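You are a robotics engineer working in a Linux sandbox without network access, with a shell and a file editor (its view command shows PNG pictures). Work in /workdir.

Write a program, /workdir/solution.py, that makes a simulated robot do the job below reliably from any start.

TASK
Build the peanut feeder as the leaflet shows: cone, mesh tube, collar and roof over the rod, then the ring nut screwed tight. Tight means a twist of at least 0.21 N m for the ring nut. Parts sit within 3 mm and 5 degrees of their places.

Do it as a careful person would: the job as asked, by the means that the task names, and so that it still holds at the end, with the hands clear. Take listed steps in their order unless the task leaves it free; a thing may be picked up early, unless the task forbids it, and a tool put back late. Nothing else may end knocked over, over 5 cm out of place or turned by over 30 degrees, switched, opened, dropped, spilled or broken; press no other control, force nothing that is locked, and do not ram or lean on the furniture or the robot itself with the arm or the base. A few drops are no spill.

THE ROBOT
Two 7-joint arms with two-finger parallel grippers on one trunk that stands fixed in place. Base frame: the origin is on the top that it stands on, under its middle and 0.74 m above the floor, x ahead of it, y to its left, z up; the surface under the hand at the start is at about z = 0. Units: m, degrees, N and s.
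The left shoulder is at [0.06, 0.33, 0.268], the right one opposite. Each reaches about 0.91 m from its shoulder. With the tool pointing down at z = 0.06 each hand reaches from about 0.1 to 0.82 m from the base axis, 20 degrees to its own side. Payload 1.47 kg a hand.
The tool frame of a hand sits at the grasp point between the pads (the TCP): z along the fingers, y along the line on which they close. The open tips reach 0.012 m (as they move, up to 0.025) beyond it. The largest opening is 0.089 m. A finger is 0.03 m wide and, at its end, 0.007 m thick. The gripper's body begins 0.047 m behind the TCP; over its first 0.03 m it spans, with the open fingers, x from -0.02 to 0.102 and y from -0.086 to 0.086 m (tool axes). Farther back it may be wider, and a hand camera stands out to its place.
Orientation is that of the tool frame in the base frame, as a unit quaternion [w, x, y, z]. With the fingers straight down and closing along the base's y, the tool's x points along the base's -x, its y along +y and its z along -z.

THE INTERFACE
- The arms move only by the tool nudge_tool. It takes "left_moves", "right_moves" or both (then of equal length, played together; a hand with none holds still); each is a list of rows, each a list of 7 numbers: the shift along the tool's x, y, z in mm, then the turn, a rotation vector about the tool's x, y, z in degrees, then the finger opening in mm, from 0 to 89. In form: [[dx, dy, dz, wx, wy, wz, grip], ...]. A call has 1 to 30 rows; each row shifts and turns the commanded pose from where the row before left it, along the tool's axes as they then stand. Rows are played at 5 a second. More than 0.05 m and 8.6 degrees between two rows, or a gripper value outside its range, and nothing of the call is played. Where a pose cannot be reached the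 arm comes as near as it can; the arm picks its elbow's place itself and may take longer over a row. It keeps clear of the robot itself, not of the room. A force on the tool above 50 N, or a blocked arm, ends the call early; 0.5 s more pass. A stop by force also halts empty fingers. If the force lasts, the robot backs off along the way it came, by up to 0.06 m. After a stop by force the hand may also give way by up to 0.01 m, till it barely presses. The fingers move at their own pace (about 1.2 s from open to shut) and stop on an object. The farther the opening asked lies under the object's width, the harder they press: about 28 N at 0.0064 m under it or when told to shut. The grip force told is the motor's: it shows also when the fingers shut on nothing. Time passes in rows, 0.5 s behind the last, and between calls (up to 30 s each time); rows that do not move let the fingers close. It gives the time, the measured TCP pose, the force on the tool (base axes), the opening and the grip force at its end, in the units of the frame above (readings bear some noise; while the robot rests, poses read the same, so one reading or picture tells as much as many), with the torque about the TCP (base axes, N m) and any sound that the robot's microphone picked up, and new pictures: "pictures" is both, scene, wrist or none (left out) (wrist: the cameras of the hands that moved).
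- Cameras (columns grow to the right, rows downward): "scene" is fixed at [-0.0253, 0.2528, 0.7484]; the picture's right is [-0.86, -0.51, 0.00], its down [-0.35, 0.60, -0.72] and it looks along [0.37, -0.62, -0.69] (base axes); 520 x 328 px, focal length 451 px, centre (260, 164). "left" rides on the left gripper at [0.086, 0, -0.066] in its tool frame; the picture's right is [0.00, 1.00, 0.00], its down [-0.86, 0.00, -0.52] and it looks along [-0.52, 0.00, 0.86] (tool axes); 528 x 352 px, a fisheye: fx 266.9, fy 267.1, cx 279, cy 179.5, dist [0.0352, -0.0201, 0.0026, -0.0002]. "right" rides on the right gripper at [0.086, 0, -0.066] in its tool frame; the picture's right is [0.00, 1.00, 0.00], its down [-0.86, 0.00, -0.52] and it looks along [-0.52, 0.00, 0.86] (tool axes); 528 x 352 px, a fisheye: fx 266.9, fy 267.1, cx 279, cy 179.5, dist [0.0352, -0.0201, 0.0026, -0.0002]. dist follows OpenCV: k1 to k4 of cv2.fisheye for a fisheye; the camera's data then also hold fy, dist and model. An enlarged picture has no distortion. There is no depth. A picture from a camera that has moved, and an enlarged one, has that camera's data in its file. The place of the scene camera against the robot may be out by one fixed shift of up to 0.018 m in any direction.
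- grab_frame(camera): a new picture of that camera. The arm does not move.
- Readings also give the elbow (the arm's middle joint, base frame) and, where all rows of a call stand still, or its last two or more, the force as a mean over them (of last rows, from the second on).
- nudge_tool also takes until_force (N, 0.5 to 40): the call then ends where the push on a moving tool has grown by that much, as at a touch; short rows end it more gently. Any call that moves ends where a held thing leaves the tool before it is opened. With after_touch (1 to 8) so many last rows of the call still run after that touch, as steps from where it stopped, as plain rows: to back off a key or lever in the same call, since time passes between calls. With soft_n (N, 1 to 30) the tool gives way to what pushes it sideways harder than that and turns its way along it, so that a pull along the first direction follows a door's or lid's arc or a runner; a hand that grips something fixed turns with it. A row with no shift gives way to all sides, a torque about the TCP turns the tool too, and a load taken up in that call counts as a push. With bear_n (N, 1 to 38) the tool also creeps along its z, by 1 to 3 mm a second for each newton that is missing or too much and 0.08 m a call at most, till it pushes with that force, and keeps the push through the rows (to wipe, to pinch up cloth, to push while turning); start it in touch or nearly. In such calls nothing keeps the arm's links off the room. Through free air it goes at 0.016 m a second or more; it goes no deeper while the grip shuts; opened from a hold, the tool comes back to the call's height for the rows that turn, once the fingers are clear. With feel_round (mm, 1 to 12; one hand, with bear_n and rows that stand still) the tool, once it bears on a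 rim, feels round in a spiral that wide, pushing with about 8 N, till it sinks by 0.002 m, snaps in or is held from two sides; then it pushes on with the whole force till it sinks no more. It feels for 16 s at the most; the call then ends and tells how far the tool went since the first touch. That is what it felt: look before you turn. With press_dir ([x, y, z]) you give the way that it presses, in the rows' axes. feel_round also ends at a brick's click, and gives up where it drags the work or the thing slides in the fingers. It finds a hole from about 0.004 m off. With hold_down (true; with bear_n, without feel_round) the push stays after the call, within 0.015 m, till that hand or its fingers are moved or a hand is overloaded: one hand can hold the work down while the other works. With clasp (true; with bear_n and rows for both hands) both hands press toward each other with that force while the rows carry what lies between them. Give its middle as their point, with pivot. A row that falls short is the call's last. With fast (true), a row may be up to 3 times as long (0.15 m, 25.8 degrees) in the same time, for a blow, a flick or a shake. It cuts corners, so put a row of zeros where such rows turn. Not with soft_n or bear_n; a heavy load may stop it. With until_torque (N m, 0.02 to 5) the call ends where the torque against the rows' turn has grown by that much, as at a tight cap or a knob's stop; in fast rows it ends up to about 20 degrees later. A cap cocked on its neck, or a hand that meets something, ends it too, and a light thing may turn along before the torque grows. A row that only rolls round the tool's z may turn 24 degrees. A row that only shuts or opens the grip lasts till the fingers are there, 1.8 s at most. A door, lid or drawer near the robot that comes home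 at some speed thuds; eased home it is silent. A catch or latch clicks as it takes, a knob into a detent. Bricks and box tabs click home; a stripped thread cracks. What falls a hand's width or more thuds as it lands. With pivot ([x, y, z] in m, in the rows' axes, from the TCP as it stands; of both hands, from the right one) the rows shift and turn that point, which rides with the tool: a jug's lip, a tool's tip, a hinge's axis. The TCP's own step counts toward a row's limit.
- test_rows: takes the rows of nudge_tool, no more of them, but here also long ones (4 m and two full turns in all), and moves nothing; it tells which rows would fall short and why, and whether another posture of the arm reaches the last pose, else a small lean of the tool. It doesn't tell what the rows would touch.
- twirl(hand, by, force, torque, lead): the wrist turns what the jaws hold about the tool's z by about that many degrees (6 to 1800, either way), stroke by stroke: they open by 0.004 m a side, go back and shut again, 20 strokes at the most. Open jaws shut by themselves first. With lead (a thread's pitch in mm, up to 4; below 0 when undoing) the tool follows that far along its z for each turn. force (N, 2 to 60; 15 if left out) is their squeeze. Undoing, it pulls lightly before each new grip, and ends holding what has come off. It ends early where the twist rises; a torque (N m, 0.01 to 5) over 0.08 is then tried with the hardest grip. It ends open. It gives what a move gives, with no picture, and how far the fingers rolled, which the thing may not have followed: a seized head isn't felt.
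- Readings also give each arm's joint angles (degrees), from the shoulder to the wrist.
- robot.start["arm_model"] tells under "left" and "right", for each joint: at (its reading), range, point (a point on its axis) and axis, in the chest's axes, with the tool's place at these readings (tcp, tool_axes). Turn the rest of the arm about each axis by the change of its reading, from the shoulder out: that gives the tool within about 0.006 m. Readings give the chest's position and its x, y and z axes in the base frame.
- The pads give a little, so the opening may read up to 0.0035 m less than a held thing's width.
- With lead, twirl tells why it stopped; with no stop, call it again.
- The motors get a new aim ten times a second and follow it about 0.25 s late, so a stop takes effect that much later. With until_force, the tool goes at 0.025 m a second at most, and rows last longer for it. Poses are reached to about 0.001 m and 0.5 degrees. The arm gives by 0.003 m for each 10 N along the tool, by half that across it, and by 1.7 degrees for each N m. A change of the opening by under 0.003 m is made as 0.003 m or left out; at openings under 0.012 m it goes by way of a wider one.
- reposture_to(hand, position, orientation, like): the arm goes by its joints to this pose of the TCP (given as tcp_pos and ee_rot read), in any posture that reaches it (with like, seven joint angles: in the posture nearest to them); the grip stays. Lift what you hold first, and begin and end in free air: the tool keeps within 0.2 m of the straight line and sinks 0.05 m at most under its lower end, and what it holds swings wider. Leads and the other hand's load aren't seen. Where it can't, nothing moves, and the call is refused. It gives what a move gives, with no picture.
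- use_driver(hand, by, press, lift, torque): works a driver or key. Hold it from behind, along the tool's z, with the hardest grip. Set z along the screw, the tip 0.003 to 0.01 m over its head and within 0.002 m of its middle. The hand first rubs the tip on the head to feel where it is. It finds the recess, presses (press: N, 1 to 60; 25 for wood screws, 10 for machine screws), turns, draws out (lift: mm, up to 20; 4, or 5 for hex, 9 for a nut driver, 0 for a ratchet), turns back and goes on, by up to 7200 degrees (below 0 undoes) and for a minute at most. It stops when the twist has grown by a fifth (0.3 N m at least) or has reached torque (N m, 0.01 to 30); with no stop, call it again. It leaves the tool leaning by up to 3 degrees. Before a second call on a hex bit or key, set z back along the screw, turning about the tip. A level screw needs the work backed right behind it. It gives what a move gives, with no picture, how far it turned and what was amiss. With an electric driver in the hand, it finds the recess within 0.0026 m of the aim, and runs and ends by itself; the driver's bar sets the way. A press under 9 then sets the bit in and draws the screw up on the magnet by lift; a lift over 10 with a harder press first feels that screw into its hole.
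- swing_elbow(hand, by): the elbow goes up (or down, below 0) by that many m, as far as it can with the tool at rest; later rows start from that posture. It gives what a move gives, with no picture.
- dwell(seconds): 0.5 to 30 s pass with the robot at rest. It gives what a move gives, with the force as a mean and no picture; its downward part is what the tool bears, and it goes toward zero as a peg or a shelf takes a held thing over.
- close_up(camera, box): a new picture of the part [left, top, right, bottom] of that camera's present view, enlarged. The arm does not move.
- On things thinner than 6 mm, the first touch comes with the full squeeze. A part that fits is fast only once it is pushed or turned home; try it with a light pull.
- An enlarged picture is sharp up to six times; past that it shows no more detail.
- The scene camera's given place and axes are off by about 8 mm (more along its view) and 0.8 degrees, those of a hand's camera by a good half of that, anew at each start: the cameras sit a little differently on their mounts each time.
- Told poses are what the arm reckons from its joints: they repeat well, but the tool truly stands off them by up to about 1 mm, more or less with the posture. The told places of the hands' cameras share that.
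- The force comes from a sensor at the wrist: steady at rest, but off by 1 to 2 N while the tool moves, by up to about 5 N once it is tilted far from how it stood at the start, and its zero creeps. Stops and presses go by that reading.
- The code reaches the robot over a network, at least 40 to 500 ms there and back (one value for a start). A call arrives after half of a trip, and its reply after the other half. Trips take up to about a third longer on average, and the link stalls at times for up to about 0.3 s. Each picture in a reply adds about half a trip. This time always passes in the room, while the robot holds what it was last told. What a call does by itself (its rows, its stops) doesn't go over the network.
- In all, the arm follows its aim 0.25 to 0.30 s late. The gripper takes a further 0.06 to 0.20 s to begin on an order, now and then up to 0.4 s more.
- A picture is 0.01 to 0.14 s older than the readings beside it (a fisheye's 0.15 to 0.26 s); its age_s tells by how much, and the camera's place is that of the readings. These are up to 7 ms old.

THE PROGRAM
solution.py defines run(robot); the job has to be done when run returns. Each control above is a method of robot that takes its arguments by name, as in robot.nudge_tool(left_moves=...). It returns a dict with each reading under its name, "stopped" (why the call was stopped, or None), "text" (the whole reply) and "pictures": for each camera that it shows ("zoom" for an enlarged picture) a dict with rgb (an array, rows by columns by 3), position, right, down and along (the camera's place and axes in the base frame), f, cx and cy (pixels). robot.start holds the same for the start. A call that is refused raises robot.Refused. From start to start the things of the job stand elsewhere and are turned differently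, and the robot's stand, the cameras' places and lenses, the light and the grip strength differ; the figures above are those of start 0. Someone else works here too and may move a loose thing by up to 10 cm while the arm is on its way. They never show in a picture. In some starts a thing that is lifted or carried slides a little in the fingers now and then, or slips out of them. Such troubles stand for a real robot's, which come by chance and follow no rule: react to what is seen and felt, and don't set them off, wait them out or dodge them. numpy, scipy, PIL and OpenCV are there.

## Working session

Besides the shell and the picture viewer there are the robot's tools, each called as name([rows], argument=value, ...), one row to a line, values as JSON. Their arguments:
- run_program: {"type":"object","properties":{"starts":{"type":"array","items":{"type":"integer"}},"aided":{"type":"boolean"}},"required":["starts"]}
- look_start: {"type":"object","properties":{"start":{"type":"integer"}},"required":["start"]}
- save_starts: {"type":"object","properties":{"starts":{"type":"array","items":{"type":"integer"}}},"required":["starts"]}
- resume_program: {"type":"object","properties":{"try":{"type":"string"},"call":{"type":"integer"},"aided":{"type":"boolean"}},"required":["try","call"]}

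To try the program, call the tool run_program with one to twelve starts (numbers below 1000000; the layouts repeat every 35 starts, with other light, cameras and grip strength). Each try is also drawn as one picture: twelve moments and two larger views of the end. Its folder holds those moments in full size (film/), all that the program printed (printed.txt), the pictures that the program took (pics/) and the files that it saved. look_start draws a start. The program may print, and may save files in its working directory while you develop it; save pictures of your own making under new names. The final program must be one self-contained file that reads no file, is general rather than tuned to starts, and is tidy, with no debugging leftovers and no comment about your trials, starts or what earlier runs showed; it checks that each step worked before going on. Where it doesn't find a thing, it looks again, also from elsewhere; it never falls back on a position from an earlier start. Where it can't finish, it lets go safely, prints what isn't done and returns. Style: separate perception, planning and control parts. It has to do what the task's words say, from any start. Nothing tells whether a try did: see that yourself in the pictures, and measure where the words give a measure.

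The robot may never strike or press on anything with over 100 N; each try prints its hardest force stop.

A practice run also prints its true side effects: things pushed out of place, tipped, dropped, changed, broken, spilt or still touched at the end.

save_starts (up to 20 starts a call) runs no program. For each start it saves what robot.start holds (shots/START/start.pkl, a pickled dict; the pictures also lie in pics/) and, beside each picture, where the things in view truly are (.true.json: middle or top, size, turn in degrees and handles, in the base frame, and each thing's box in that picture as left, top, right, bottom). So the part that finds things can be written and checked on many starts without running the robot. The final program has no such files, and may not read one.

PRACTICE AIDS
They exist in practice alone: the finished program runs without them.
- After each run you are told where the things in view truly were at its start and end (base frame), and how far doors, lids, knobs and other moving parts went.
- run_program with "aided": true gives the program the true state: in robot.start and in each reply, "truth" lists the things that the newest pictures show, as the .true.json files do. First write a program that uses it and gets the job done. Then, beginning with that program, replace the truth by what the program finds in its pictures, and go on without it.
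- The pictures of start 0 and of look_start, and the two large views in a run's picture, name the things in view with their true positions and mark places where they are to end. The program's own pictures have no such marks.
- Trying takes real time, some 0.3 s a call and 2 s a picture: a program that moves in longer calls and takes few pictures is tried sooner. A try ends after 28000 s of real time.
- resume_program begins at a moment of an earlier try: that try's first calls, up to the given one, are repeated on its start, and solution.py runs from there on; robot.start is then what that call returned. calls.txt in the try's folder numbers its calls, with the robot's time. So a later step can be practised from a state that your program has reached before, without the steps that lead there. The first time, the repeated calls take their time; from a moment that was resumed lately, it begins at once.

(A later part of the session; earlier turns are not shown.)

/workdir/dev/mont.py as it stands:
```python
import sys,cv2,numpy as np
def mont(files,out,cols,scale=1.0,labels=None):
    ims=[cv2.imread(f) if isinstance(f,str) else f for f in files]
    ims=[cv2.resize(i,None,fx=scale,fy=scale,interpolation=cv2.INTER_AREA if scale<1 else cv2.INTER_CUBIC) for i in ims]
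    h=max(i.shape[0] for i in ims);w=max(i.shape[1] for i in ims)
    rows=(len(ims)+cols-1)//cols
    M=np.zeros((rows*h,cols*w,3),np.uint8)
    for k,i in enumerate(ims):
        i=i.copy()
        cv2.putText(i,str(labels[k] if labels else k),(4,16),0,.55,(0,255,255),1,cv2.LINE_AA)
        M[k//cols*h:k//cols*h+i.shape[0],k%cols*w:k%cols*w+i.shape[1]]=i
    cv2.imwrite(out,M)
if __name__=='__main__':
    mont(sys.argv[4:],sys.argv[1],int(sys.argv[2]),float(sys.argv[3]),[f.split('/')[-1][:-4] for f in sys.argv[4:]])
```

View /workdir/dev/m0.png

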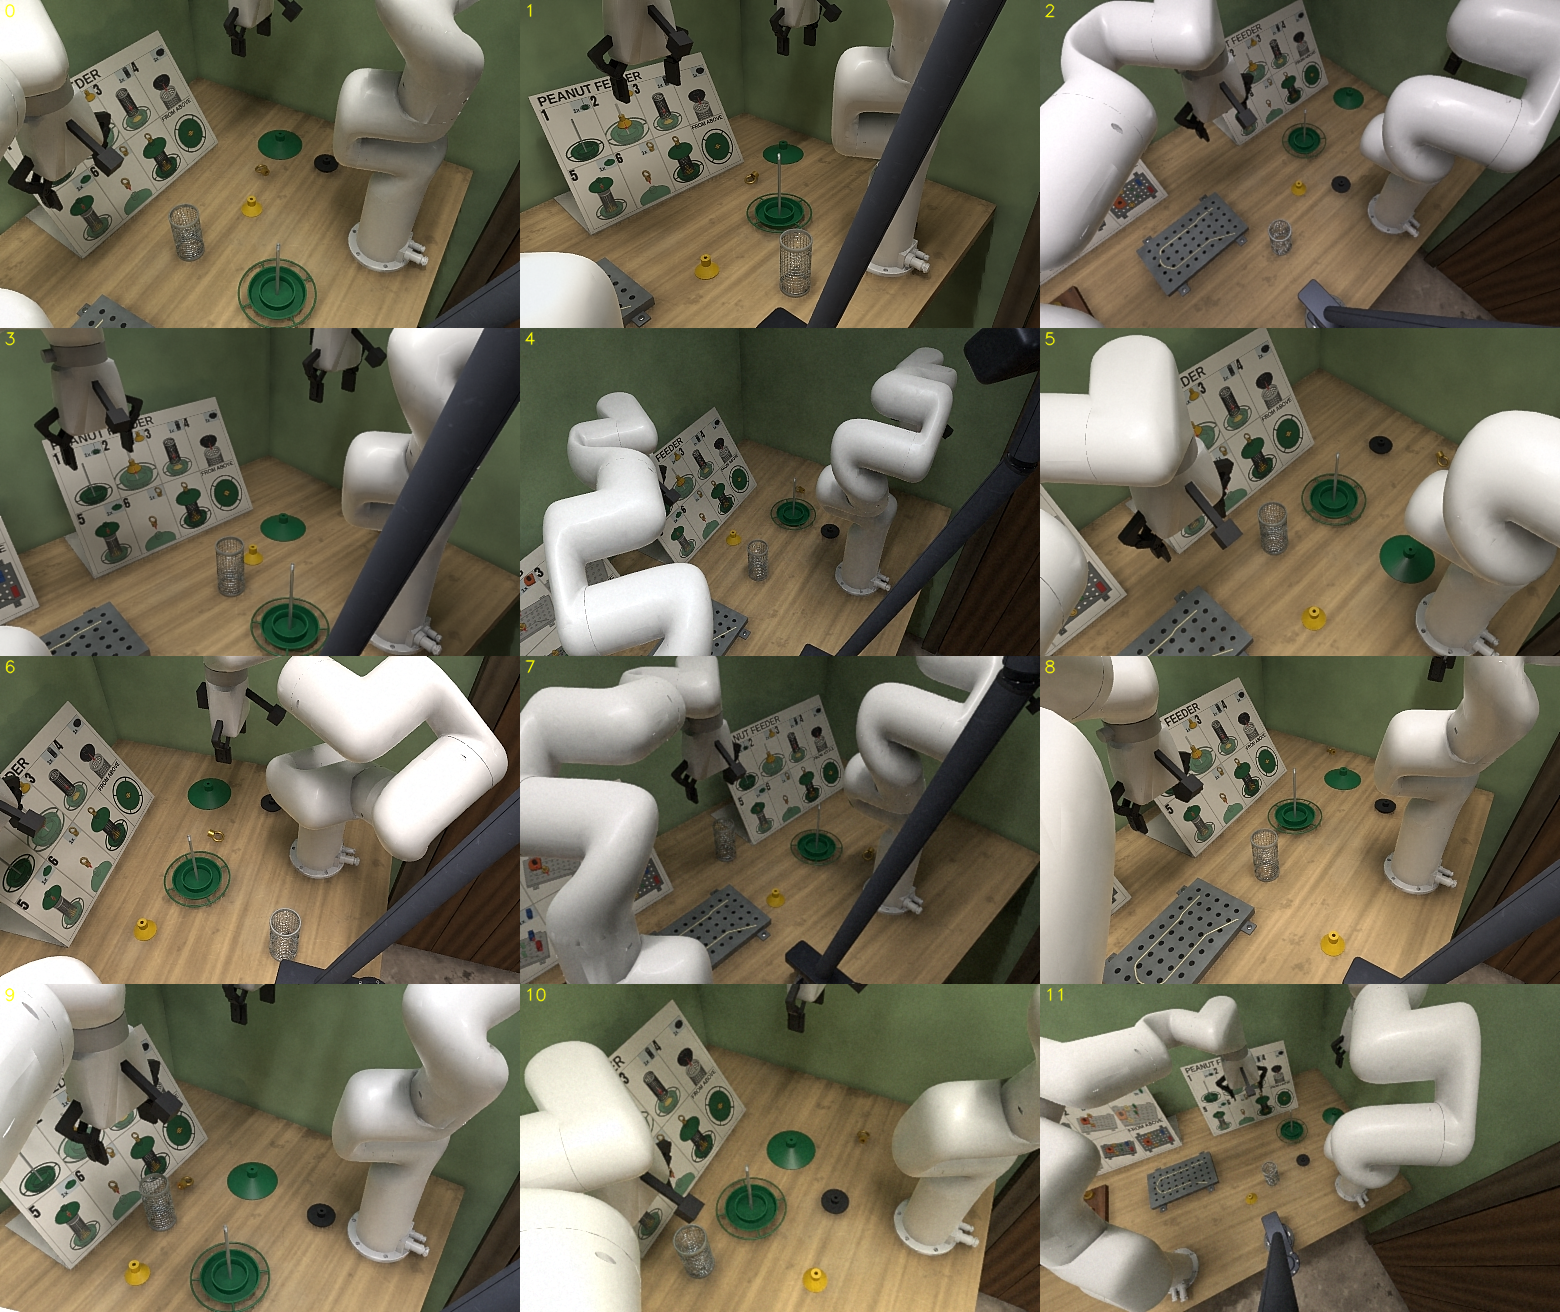

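View /workdir/dev/m12.png

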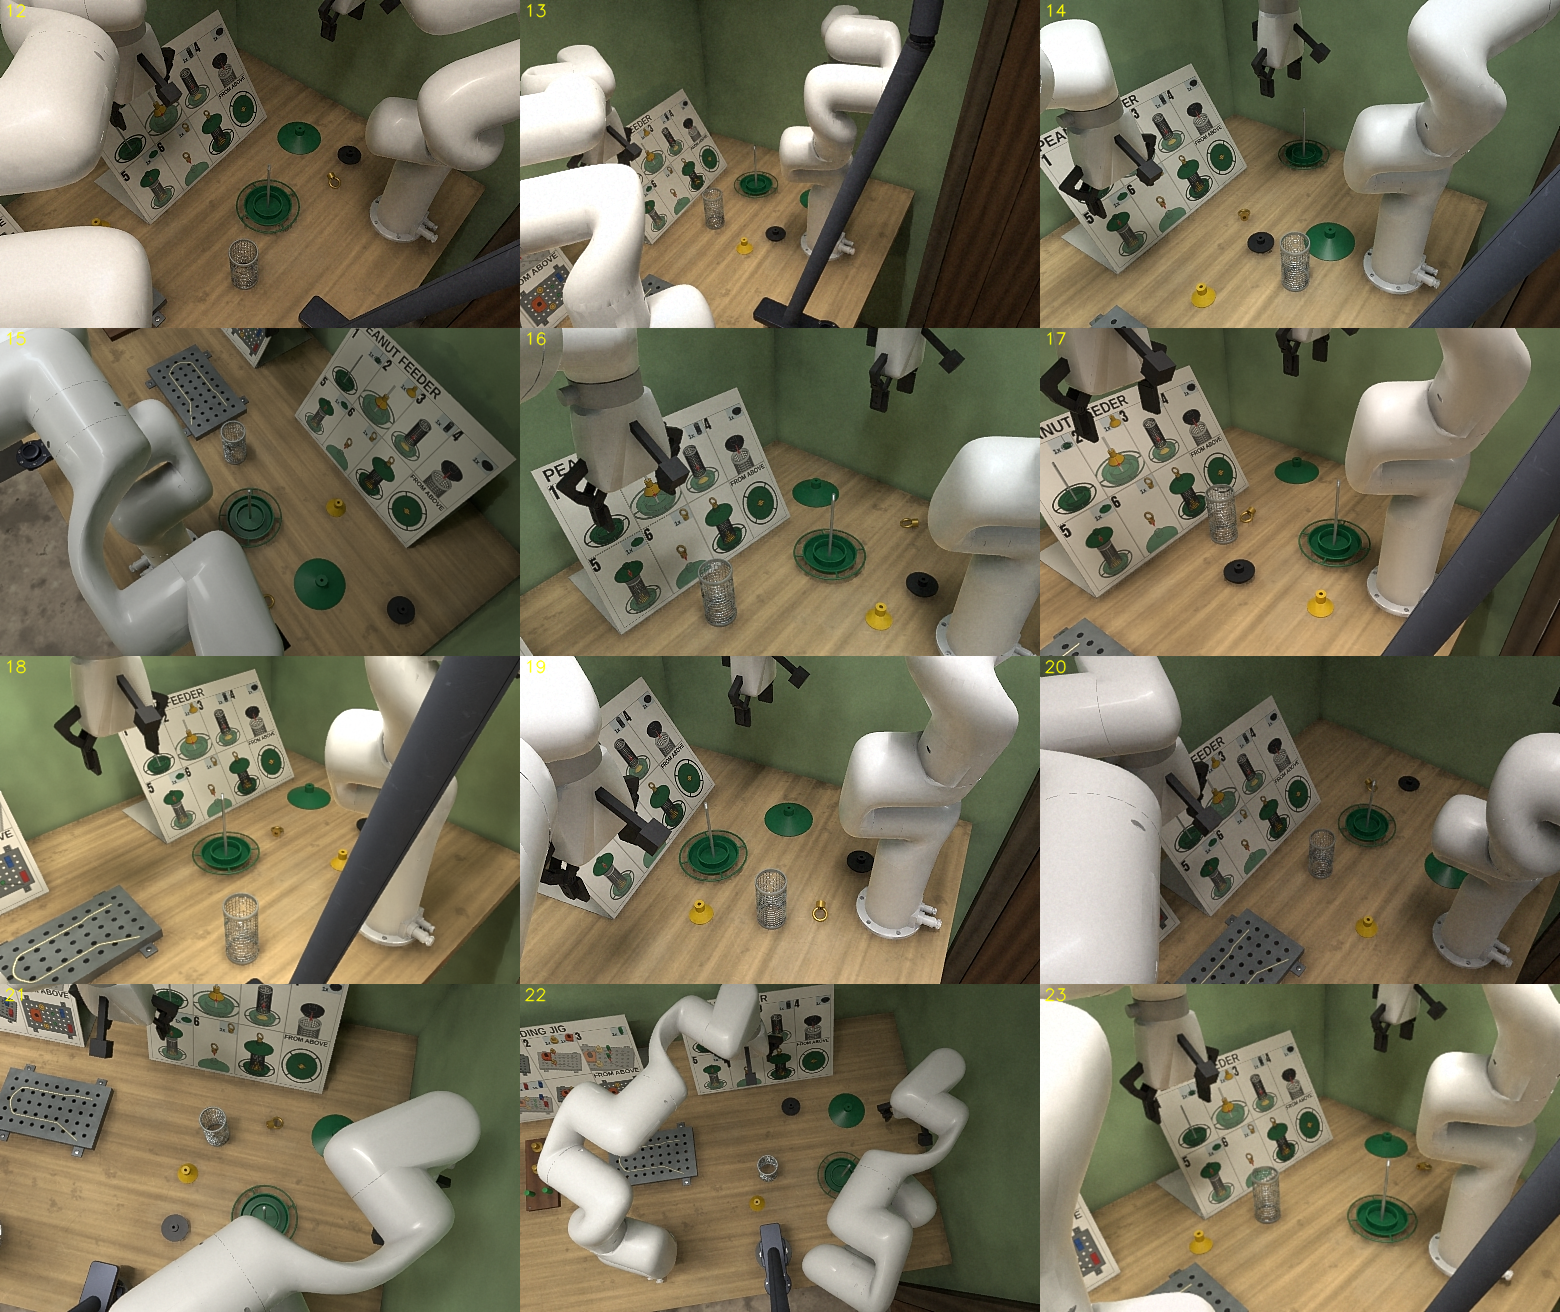

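View /workdir/dev/m24.png

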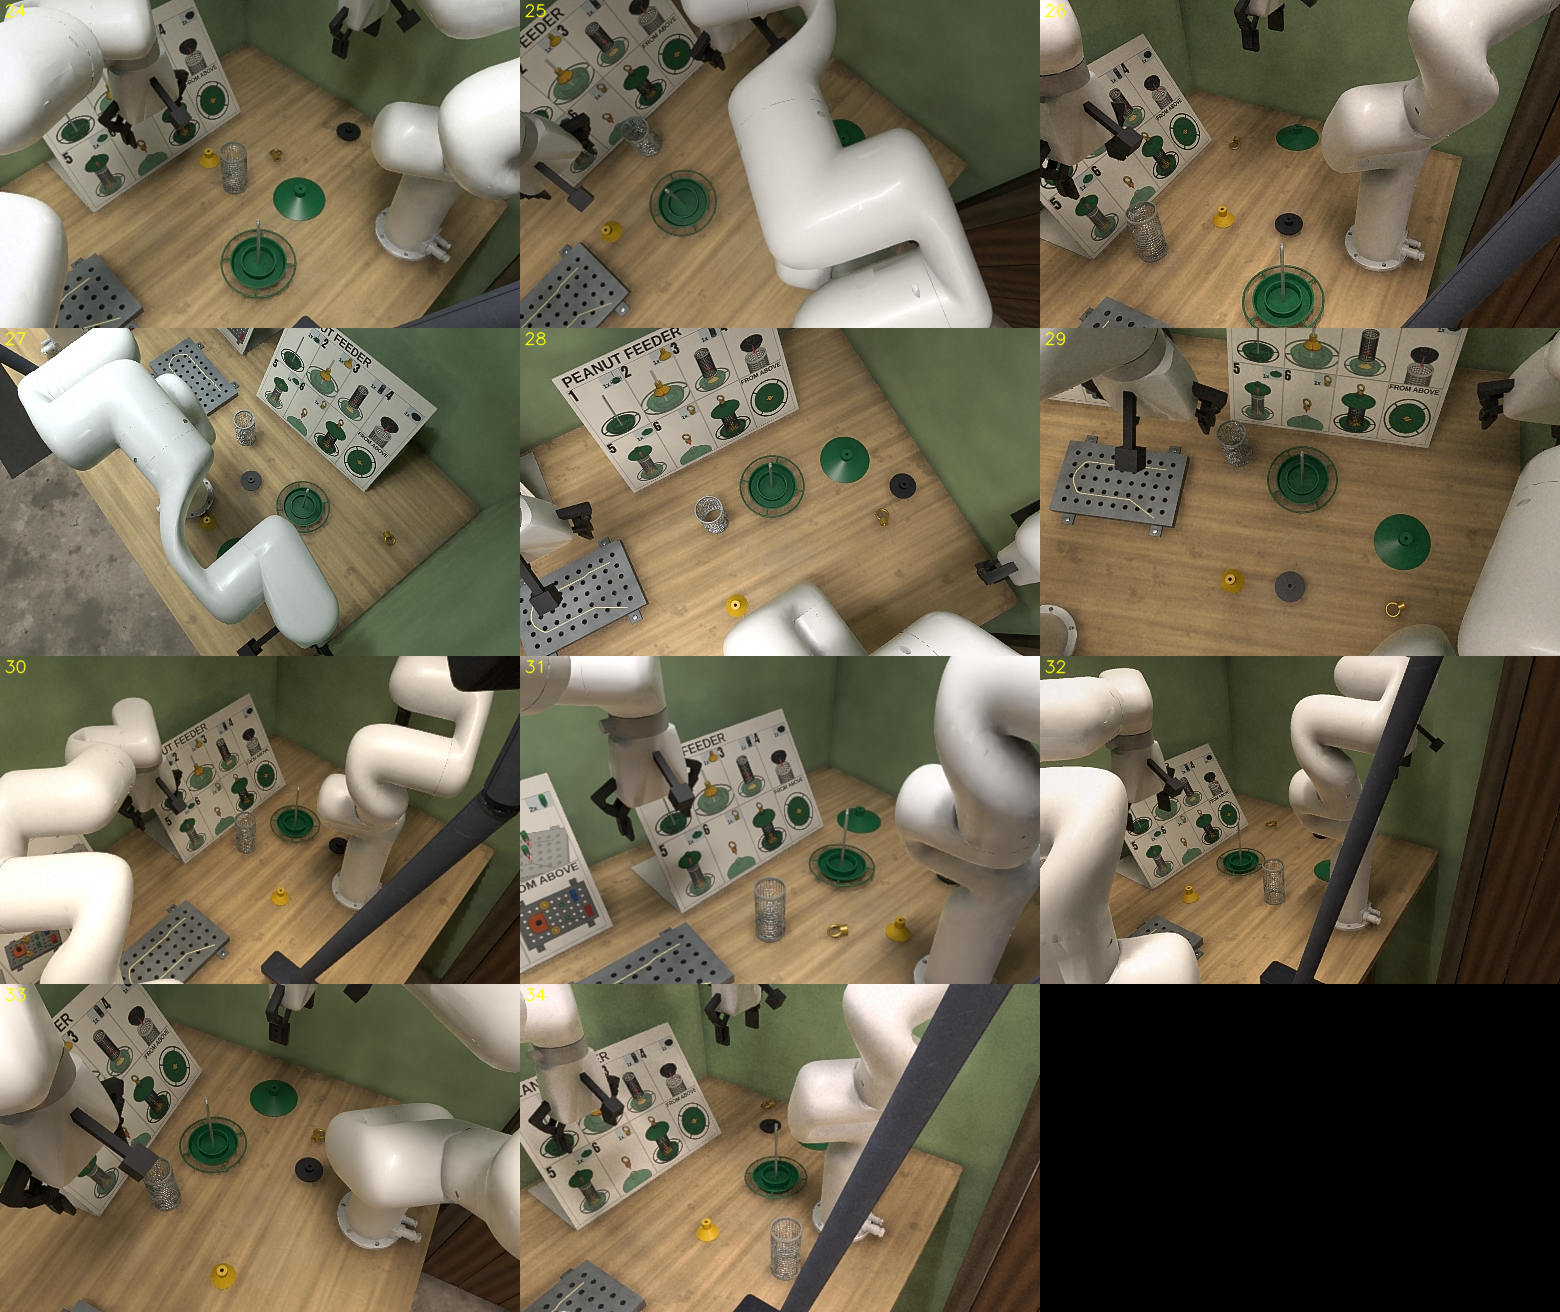

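```bash
cd /workdir; cat > solution.py <<'E'
import numpy as np
def run(robot):
    print([m for m in dir(robot) if not m.startswith('_')])
    print(robot.start['truth'])
    for b in ([10,20,270,200],[10,20,140,140],[130,20,260,140],[10,100,140,215],[130,90,260,205]):
        r=robot.close_up(camera='scene',box=b)
        print(r['text']); print({k:(v if k!='rgb' else v.shape) for k,v in r['pictures']['zoom'].items()})
    for b in ([255,135,335,255],[260,275,300,305],[180,230,220,260],[355,190,385,210],[235,115,315,165]):
        r=robot.close_up(camera='scene',box=b)
    print(r.keys())
E
```

```text
(no output)
```

run_program(starts=[17], aided=true)

```text
start 17: the program ran to its end; ended at 5 s after 10 calls; force stops 0; side effects: none; picture: runs/003_start17/film.png
truly, at the start (base frame, m): feeder dish middle [0.22, -0.362, 0.079], turned 58.0 degrees; feeder cone middle [0.159, -0.213, 0.017], turned -1.0 degrees; mesh tube middle [0.42, -0.259, 0.055], turned -89.0 degrees; tube collar middle [0.322, -0.192, 0.012], turned 161.0 degrees; feeder roof middle [0.44, -0.547, 0.018], turned -51.0 degrees; ring nut middle [0.419, -0.331, 0.007], turned -176.0 degrees; peanut feeder leaflet middle [0.585, -0.214, 0.133], turned -89.0 degrees
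truly, at the end (base frame, m): feeder dish middle [0.22, -0.362, 0.079], turned 58.0 degrees; feeder cone middle [0.159, -0.213, 0.017], turned -1.0 degrees; mesh tube middle [0.42, -0.259, 0.055], turned -89.0 degrees; tube collar middle [0.322, -0.192, 0.012], turned 161.0 degrees; feeder roof middle [0.44, -0.547, 0.018], turned -51.0 degrees; ring nut middle [0.419, -0.331, 0.007], turned -176.0 degrees; peanut feeder leaflet middle [0.585, -0.214, 0.133], turned -89.0 degrees
0.158]}, {'name': 'feeder cone', 'centre': [0.159, -0.213, 0.017], 'size': [0.046, 0.046, 0.033], 'yaw': -1.0, 'tilt': 0, 'foot_top_z': [0.0, 0.033]}, {'name': 'mesh tube', 'centre': [0.42, -0.259, 0.055], 'size': [0.056, 0.056, 0.11], 'yaw': -89.0, 'tilt': 0, 'foot_top_z': [0.0, 0.11]}, {'name': 'tube collar', 'centre': [0.322, -0.192, 0.012], 'size': [0.058, 0.058, 0.024], 'yaw': 161.0, 'tilt': 0, 'foot_top_z': [0.0, 0.024]}, {'name': 'feeder roof', 'centre': [0.44, -0.547, 0.018], 'size': [0.112, 0.112, 0.036], 'yaw': -51.0, 'tilt': 0, 'foot_top_z': [0.0, 0.036]}, {'name': 'ring nut', 'centre': [0.419, -0.331, 0.007], 'size': [0.032, 0.018, 0.04], 'yaw': -176.0, 'tilt': 104, 'foot_top_z': [-0.007, 0.02]}, {'name': 'peanut feeder leaflet', 'centre': [0.585, -0.214, 0.133], 'size': [0.42, 0.193, 0.265], 'yaw': -89.0, 'tilt': 0, 'foot_top_z': [0.0, 0.265]}]
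1.82 times; it has an f, cx and cy of its own
{'position': array([-0.1013,  0.2512,  0.6169]), 'right': array([-0.8351, -0.5501,  0.    ]), 'down': array([-0.3099,  0.4705, -0.8262]), 'along': array([ 0.4545, -0.6899, -0.5634]), 'f': 821.1, 'cx': 473.8, 'cy': 262.4, 'age_s': 0.019, 'rgb': (328, 520, 3)}
2.73 times; it has an f, cx and cy of its own
{'position': array([-0.1013,  0.2512,  0.6169]), 'right': array([-0.8351, -0.5501,  0.    ]), 'down': array([-0.3099,  0.4705, -0.8262]), 'along': array([ 0.4545, -0.6899, -0.5634]), 'f': 1231.6, 'cx': 710.7, 'cy': 393.6, 'age_s': 0.041, 'rgb': (328, 520, 3)}
2.73 times; it has an f, cx and cy of its own
{'position': array([-0.1013,  0.2512,  0.6169]), 'right': array([-0.8351, -0.5501,  0.    ]), 'down': array([-0.3099,  0.4705, -0.8262]), 'along': array([ 0.4545, -0.6899, -0.5634]), 'f': 1231.6, 'cx': 437.7, 'cy': 393.6, 'age_s': 0.024, 'rgb': (328, 520, 3)}
2.85 times; it has an f, cx and cy of its own
{'position': array([-0.1013,  0.2512,  0.6169]), 'right': array([-0.8351, -0.5501,  0.    ]), 'down': array([-0.3099,  0.4705, -0.8262]), 'along': array([ 0.4545, -0.6899, -0.5634]), 'f': 1285.2, 'cx': 741.6, 'cy': 182.5, 'age_s': 0.049, 'rgb': (328, 520, 3)}
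2.85 times; it has an f, cx and cy of its own
{'position': array([-0.1013,  0.2512,  0.6169]), 'right': array([-0.8351, -0.5501,  0.    ]), 'down': array([-0.3099,  0.4705, -0.8262]), 'along': array([ 0.4545, -0.6899, -0.5634]), 'f': 1285.2, 'cx': 445.4, 'cy': 211.1, 'age_s': 0.021, 'rgb': (328, 520, 3)}
dict_keys(['stopped', 'text', '6.50 times; it has an f, cx and cy of its own', 'truth', 'pictures'])
```

```bash
cd /workdir; ls -R runs/003_start17; cat runs/003_start17/calls.txt; head -c 1500 runs/003_start17/printed.txt; python3 dev/mont.py dev/a.png 3 1 runs/003_start17/pics/*zoom*.png
```

```text
runs/003_start17:
calls.txt
film
film.png
pics
printed.txt
solution.py

runs/003_start17/film:
00_0s.png
01_0s.png
02_0s.png
03_0s.png
04_0s.png
05_0s.png
06_5s.png
07_5s.png
08_5s.png
09_5s.png
10_5s.png
11_5s.png

runs/003_start17/pics:
000_left.json
000_left.png
000_right.json
000_right.png
000_scene.json
000_scene.png
001_zoom.json
001_zoom.png
002_zoom.json
002_zoom.png
003_zoom.json
003_zoom.png
004_zoom.json
004_zoom.png
005_zoom.json
005_zoom.png
006_zoom.json
006_zoom.png
007_zoom.json
007_zoom.png
008_zoom.json
008_zoom.png
009_zoom.json
009_zoom.png
010_zoom.json
010_zoom.png
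1 0.2 s close_up
2 0.7 s close_up
3 1.1 s close_up
4 1.6 s close_up
5 2.0 s close_up
6 2.5 s close_up
7 2.9 s close_up
8 3.4 s close_up
9 3.9 s close_up
10 4.3 s close_up
['Refused', 'start']
[{'name': 'feeder dish', 'centre': [0.22, -0.362, 0.079], 'size': [0.145, 0.145, 0.158], 'yaw': 58.0, 'tilt': 0, 'foot_top_z': [0.0, 0.158]}, {'name': 'feeder cone', 'centre': [0.159, -0.213, 0.017], 'size': [0.046, 0.046, 0.033], 'yaw': -1.0, 'tilt': 0, 'foot_top_z': [0.0, 0.033]}, {'name': 'mesh tube', 'centre': [0.42, -0.259, 0.055], 'size': [0.056, 0.056, 0.11], 'yaw': -89.0, 'tilt': 0, 'foot_top_z': [0.0, 0.11]}, {'name': 'tube collar', 'centre': [0.322, -0.192, 0.012], 'size': [0.058, 0.058, 0.024], 'yaw': 161.0, 'tilt': 0, 'foot_top_z': [0.0, 0.024]}, {'name': 'feeder roof', 'centre': [0.44, -0.547, 0.018], 'size': [0.112, 0.112, 0.036], 'yaw': -51.0, 'tilt': 0, 'foot_top_z': [0.0, 0.036]}, {'name': 'ring nut', 'centre': [0.419, -0.331, 0.007], 'size': [0.032, 0.018, 0.04], 'yaw': -176.0, 'tilt': 104, 'foot_top_z': [-0.007, 0.02]}, {'name': 'peanut feeder leaflet', 'centre': [0.585, -0.214, 0.133], 'size': [0.42, 0.193, 0.265], 'yaw': -89.0, 'tilt': 0, 'foot_top_z': [0.0, 0.265]}]
1.82 times; it has an f, cx and cy of its own
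{'position': array([-0.1013,  0.2512,  0.6169]), 'right': array([-0.8351, -0.5501,  0.    ]), 'down': array([-0.3099,  0.4705, -0.8262]), 'along': array([ 0.4545, -0.6899, -0.5634]), 'f': 821.1, 'cx': 473.8, 'cy': 262.4, 'age_s': 0.019, 'rgb': (328, 520, 3)}
2.73 times; it has an f, cx and cy of its own
{'position': array([-0.1013,  0.2512,  0.6169]), 'right': array([-0.8351, -0.5501,  0.    ]), 'down': array([-0.3099,  0.4705
```

View /workdir/dev/a.png

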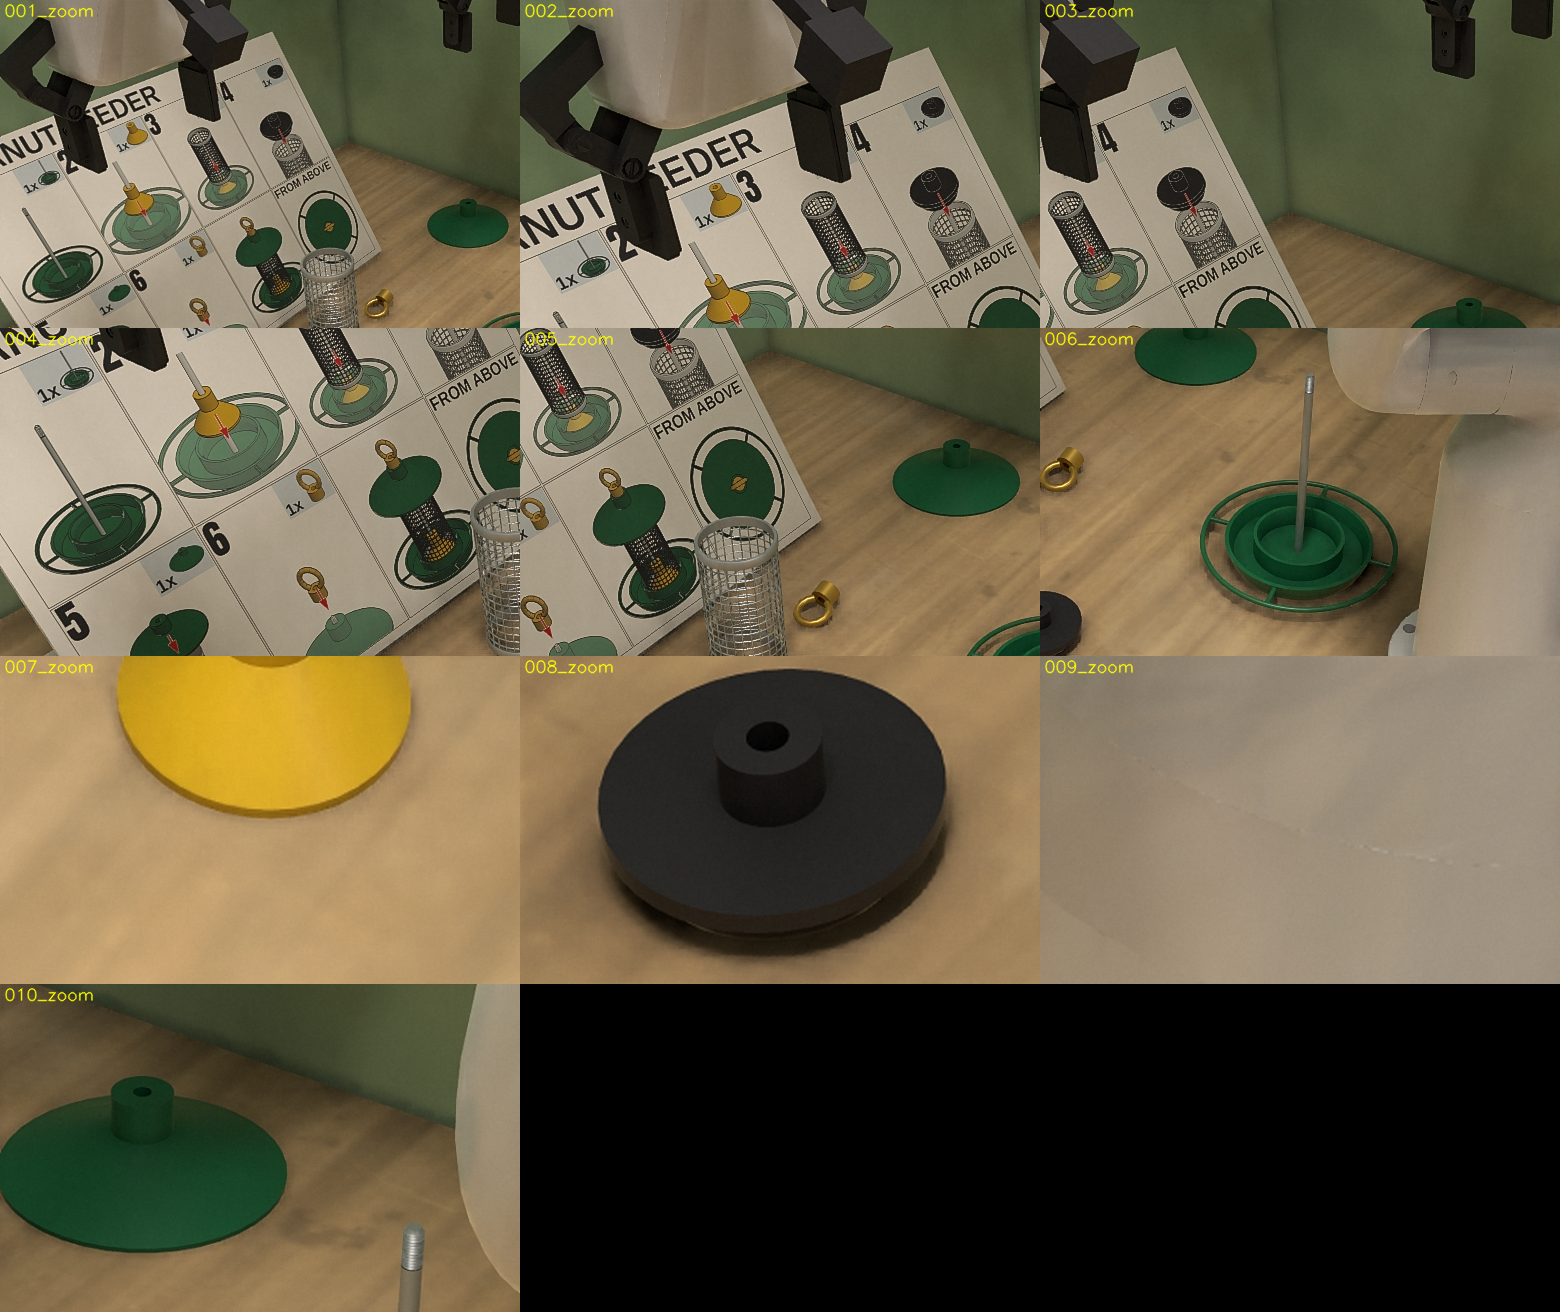

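```bash
cd /workdir; python3 -c "
import pickle,numpy as np
for s in range(35):
    d=pickle.load(open(f'shots/{s}/start.pkl','rb'))
    p=d['pictures']['right']
    print(s,d['right_ee_rot'],d['right_joint angles'],d['left_ee_rot'],d['left_joint angles'],p['f'],p['cx'],p['cy'],d['chest position'])
"
python3 -c "
import sys;sys.path.insert(0,'dev')
from mont import mont
r=[1,2,4,6,7,10,12,15,18,20,22,27]
mont([f'shots/{s}/pics/000_right.png' for s in r],f'dev/a.png',3,1,r)
"
```

```text
0 [0.0, 0.0, 1.0, 0.0] [-71.9, -21.7, 44.5, 122.0, 15.6, 74.5, 146.2] [0.0, 0.0, 1.0, 0.0] [25.6, 10.4, 16.2, 98.6, -3.0, 71.4, -137.6] 266.9 279.0 179.5 [0.0, 0.0001, 0.2679]
1 [0.002, 0.002, 1.0, 0.002] [-59.8, -21.0, 29.6, 120.5, 10.7, 78.1, 146.2] [0.0, 0.0, 1.0, 0.0] [47.1, 7.9, 4.4, 88.2, -0.6, 84.0, -128.6] 266.9 279.0 179.5 [-0.0001, -0.0, 0.268]
2 [0.001, 0.0, 1.0, 0.002] [-79.1, -36.4, 5.2, 132.5, 3.2, 83.9, 104.8] [0.0, 0.0, 1.0, 0.0] [45.0, 7.1, 6.1, 90.5, -0.8, 82.4, -128.8] 266.9 279.0 179.5 [-0.0001, 0.0001, 0.268]
3 [-0.003, 0.0, 1.0, 0.001] [-55.6, -35.3, 22.7, 125.2, 12.8, 88.3, 142.8] [0.0, 0.0, 1.0, 0.0] [29.8, 9.2, 11.1, 91.4, -1.8, 79.6, -138.9] 266.9 279.0 179.5 [-0.0001, -0.0001, 0.2681]
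4 [0.0, 0.0, 1.0, -0.001] [-87.3, -36.7, -1.2, 143.8, -0.7, 72.8, 92.0] [0.0, 0.0, 1.0, 0.0] [30.8, 17.0, 11.0, 83.6, -3.2, 79.7, -138.1] 266.9 279.0 179.5 [-0.0, 0.0, 0.268]
5 [0.0, 0.0, 1.0, 0.0] [-86.8, -35.6, -1.3, 128.1, -0.8, 87.4, 92.1] [0.0, 0.0, 1.0, 0.0] [35.8, 5.7, 14.7, 101.1, -1.5, 73.4, -129.1] 266.9 279.0 179.5 [-0.0001, 0.0, 0.2679]
6 [0.001, 0.0, 1.0, 0.0] [-53.6, -64.6, 26.6, 154.0, 23.9, 88.2, 137.8] [0.0, 0.0, 1.0, 0.0] [20.4, 20.2, 20.2, 83.4, -7.1, 77.6, -139.0] 266.9 279.0 179.5 [-0.0002, -0.0, 0.2682]
7 [-0.001, 0.0, 1.0, 0.0] [-82.2, -35.7, -4.4, 128.1, -2.6, 87.5, 94.3] [0.0, 0.0, 1.0, 0.0] [44.8, 6.7, 6.1, 98.2, -0.7, 75.2, -128.9] 266.9 279.0 179.5 [-0.0001, 0.0002, 0.2681]
8 [0.0, 0.0, 1.0, 0.0] [-65.7, -35.7, -4.0, 128.2, -2.3, 87.5, 111.1] [0.0, 0.0, 1.0, 0.0] [34.9, 14.6, 8.5, 99.7, -2.3, 65.9, -135.9] 266.9 279.0 179.5 [-0.0001, 0.0002, 0.268]
9 [0.002, -0.001, 1.0, 0.001] [-61.2, -30.6, 33.9, 119.1, 16.7, 87.0, 147.8] [-0.001, -0.001, 1.0, 0.0] [44.9, 5.9, 5.5, 94.6, -0.5, 79.5, -129.4] 266.9 279.0 179.5 [-0.0001, -0.0001, 0.2679]
10 [0.001, 0.0, 1.0, -0.001] [-62.2, -22.5, 30.1, 125.4, 11.5, 74.5, 142.8] [0.0, 0.0, 1.0, 0.0] [33.0, 15.7, 11.6, 98.4, -3.4, 66.3, -134.5] 266.9 279.0 179.5 [-0.0, -0.0002, 0.2679]
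11 [-0.001, 0.0, 1.0, 0.0] [-54.1, -37.3, 23.8, 126.0, 14.1, 89.0, 144.9] [0.0, 0.0, 1.0, 0.0] [41.4, 20.0, 6.8, 85.9, -2.4, 74.2, -131.7] 266.9 279.0 179.5 [-0.0001, -0.0001, 0.268]
12 [-0.001, 0.0, 1.0, 0.001] [-62.9, -42.5, 28.8, 131.8, 19.0, 87.3, 138.1] [-0.001, 0.0, 1.0, 0.0] [30.8, 10.1, 10.7, 89.9, -1.9, 80.3, -138.3] 266.9 279.0 179.5 [0.0001, 0.0, 0.268]
13 [0.0, 0.0, 1.0, 0.0] [-66.5, -36.9, -3.9, 140.2, -2.4, 76.6, 110.9] [0.0, 0.0, 1.0, 0.0] [30.8, 10.6, 11.3, 91.1, -2.1, 78.5, -137.6] 266.9 279.0 179.5 [-0.0002, -0.0001, 0.2679]
14 [0.0, 0.0, 1.0, 0.0] [-54.9, -33.5, 31.6, 130.8, 17.1, 79.0, 148.9] [0.0, 0.0, 1.0, 0.0] [35.5, 15.7, 8.9, 98.2, -2.6, 66.3, -134.9] 266.9 279.0 179.5 [-0.0001, -0.0002, 0.2679]
15 [0.0, 0.0, 1.0, 0.0] [-86.8, -36.8, -1.6, 141.5, -0.9, 75.3, 92.2] [0.0, 0.0, 1.0, -0.001] [41.9, 18.7, 5.1, 86.4, -1.6, 74.9, -132.8] 266.9 279.0 179.5 [-0.0, -0.0001, 0.2681]
16 [0.0, 0.0, 1.0, 0.0] [-57.4, -30.7, 20.8, 131.8, 10.7, 77.5, 138.4] [-0.001, 0.0, 1.0, 0.001] [33.9, 12.3, 9.0, 92.7, -2.0, 75.3, -136.8] 266.9 279.0 179.5 [0.0001, -0.0001, 0.2679]
17 [0.0, 0.0, 1.0, 0.0] [-54.0, -32.1, 22.9, 128.9, 12.1, 81.3, 143.9] [0.0, 0.0, 1.0, 0.0] [44.7, 7.5, 6.6, 87.9, -0.8, 84.6, -128.6] 266.9 279.0 179.5 [-0.0001, -0.0, 0.2679]
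18 [-0.002, -0.002, 1.0, 0.002] [-67.0, -36.6, -3.3, 135.7, -2.1, 81.1, 110.5] [0.0, 0.001, 1.0, 0.0] [38.1, 4.0, 11.3, 99.3, -0.8, 76.7, -130.5] 266.9 279.0 179.5 [0.0001, 0.0, 0.268]
19 [0.0, 0.001, 1.0, 0.001] [-67.1, -22.0, 37.3, 127.5, 14.0, 70.9, 143.6] [0.0, 0.0, 1.0, 0.0] [38.1, 2.1, 9.8, 102.2, -0.4, 75.7, -132.1] 266.9 279.0 179.5 [-0.0, -0.0003, 0.268]
20 [0.0, -0.001, 1.0, -0.001] [-83.8, -36.9, -3.6, 136.9, -2.2, 79.8, 93.6] [0.0, 0.0, 1.0, 0.0] [28.2, 9.3, 12.7, 85.8, -2.1, 85.1, -139.0] 266.9 279.0 179.5 [0.0001, -0.0, 0.2682]
21 [0.0, 0.001, 1.0, 0.001] [-54.3, -47.8, 19.9, 143.5, 14.7, 82.8, 137.6] [0.0, -0.001, 1.0, 0.001] [25.0, 9.1, 16.2, 91.0, -2.6, 80.4, -138.5] 266.9 279.0 179.5 [0.0, -0.0001, 0.2681]
22 [0.001, 0.0, 1.0, 0.001] [-55.1, -63.5, 28.6, 150.6, 25.5, 89.7, 138.5] [-0.001, 0.0, 1.0, 0.001] [24.8, 9.5, 16.7, 94.5, -2.8, 76.4, -138.1] 266.9 279.0 179.5 [-0.0001, -0.0001, 0.268]
23 [0.0, 0.0, 1.0, 0.0] [-61.6, -24.0, 26.2, 126.6, 10.7, 75.4, 139.8] [0.0, 0.0, 1.0, 0.0] [33.6, 11.2, 8.6, 91.3, -1.7, 77.6, -137.6] 266.9 279.0 179.5 [0.0001, -0.0, 0.2677]
24 [0.0, 0.0, 1.0, 0.0] [-58.4, -46.1, 27.0, 141.9, 19.3, 81.5, 138.0] [0.0, 0.0, 1.0, 0.0] [35.1, 16.2, 9.6, 97.7, -2.9, 66.4, -134.5] 266.9 279.0 179.5 [0.0, 0.0001, 0.2678]
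25 [0.0, 0.0, 1.0, 0.0] [-55.4, -33.1, 30.7, 128.2, 16.4, 81.4, 148.5] [0.0, 0.0, 1.0, -0.001] [44.7, 19.3, 2.3, 83.9, -0.7, 76.7, -132.9] 266.9 279.0 179.5 [-0.0001, -0.0001, 0.2679]
26 [0.001, 0.0, 1.0, 0.001] [-54.2, -38.8, 23.6, 126.8, 14.7, 89.6, 144.5] [0.0, 0.0, 1.0, 0.0] [34.6, 19.1, 13.7, 89.0, -4.7, 72.4, -131.0] 266.9 279.0 179.5 [-0.0001, 0.0, 0.268]
27 [-0.001, 0.0, 1.0, 0.001] [-79.8, -15.4, -7.9, 120.8, -2.2, 74.5, 93.2] [0.0, 0.0, 1.0, 0.0] [31.4, 14.5, 12.2, 100.0, -3.3, 65.8, -135.4] 266.9 279.0 179.5 [-0.0, -0.0001, 0.2679]
28 [0.0, 0.0, 1.0, 0.0] [-81.9, -36.6, -4.9, 133.5, -3.0, 83.0, 94.4] [0.0, -0.001, 1.0, 0.001] [44.8, 4.5, 4.6, 96.7, -0.4, 78.9, -130.5] 266.9 279.0 179.5 [0.0, 0.0001, 0.2682]
29 [0.0, 0.0, 1.0, 0.0] [-60.5, -20.2, 42.3, 117.6, 13.7, 78.0, 157.0] [0.0, -0.001, 1.0, 0.0] [32.7, -11.3, 5.7, 109.8, 1.1, 81.5, -141.8] 266.9 279.0 179.5 [0.0001, -0.0001, 0.2677]
30 [0.0, 0.0, 1.0, 0.0] [-69.2, -35.6, -1.7, 128.2, -1.0, 87.4, 109.5] [0.001, -0.001, 1.0, -0.001] [36.3, 16.3, 8.5, 97.3, -2.6, 66.5, -134.4] 266.9 279.0 179.5 [-0.0, 0.0001, 0.2681]
31 [0.0, 0.0, 1.0, 0.0] [-80.9, -37.0, -5.9, 137.2, -3.6, 79.7, 95.0] [0.0, 0.0, 1.0, 0.0] [31.6, 15.0, 13.3, 94.7, -3.6, 70.7, -134.3] 266.9 279.0 179.5 [0.0003, -0.0002, 0.2681]
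32 [0.0, 0.0, 1.0, -0.001] [-87.1, -36.9, -1.3, 138.5, -0.8, 78.3, 92.1] [0.0, 0.0, 1.0, 0.0] [43.3, 3.4, 5.4, 96.6, -0.3, 80.1, -131.3] 266.9 279.0 179.5 [-0.0, 0.0002, 0.2679]
33 [0.0, 0.0, 1.0, 0.0] [-54.9, -48.0, 19.5, 139.2, 14.4, 87.2, 137.7] [0.0, 0.0, 1.0, 0.0] [44.3, 7.3, 7.1, 91.8, -0.9, 81.0, -128.5] 266.9 279.0 179.5 [0.0002, -0.0001, 0.2681]
34 [0.0, 0.0, 1.0, 0.0] [-49.8, -39.0, 27.0, 131.4, 16.7, 84.7, 150.2] [0.0, 0.0, 1.0, 0.0] [43.2, 18.6, 2.5, 94.0, -0.9, 67.4, -134.1] 266.9 279.0 179.5 [-0.0001, -0.0, 0.2678]
```

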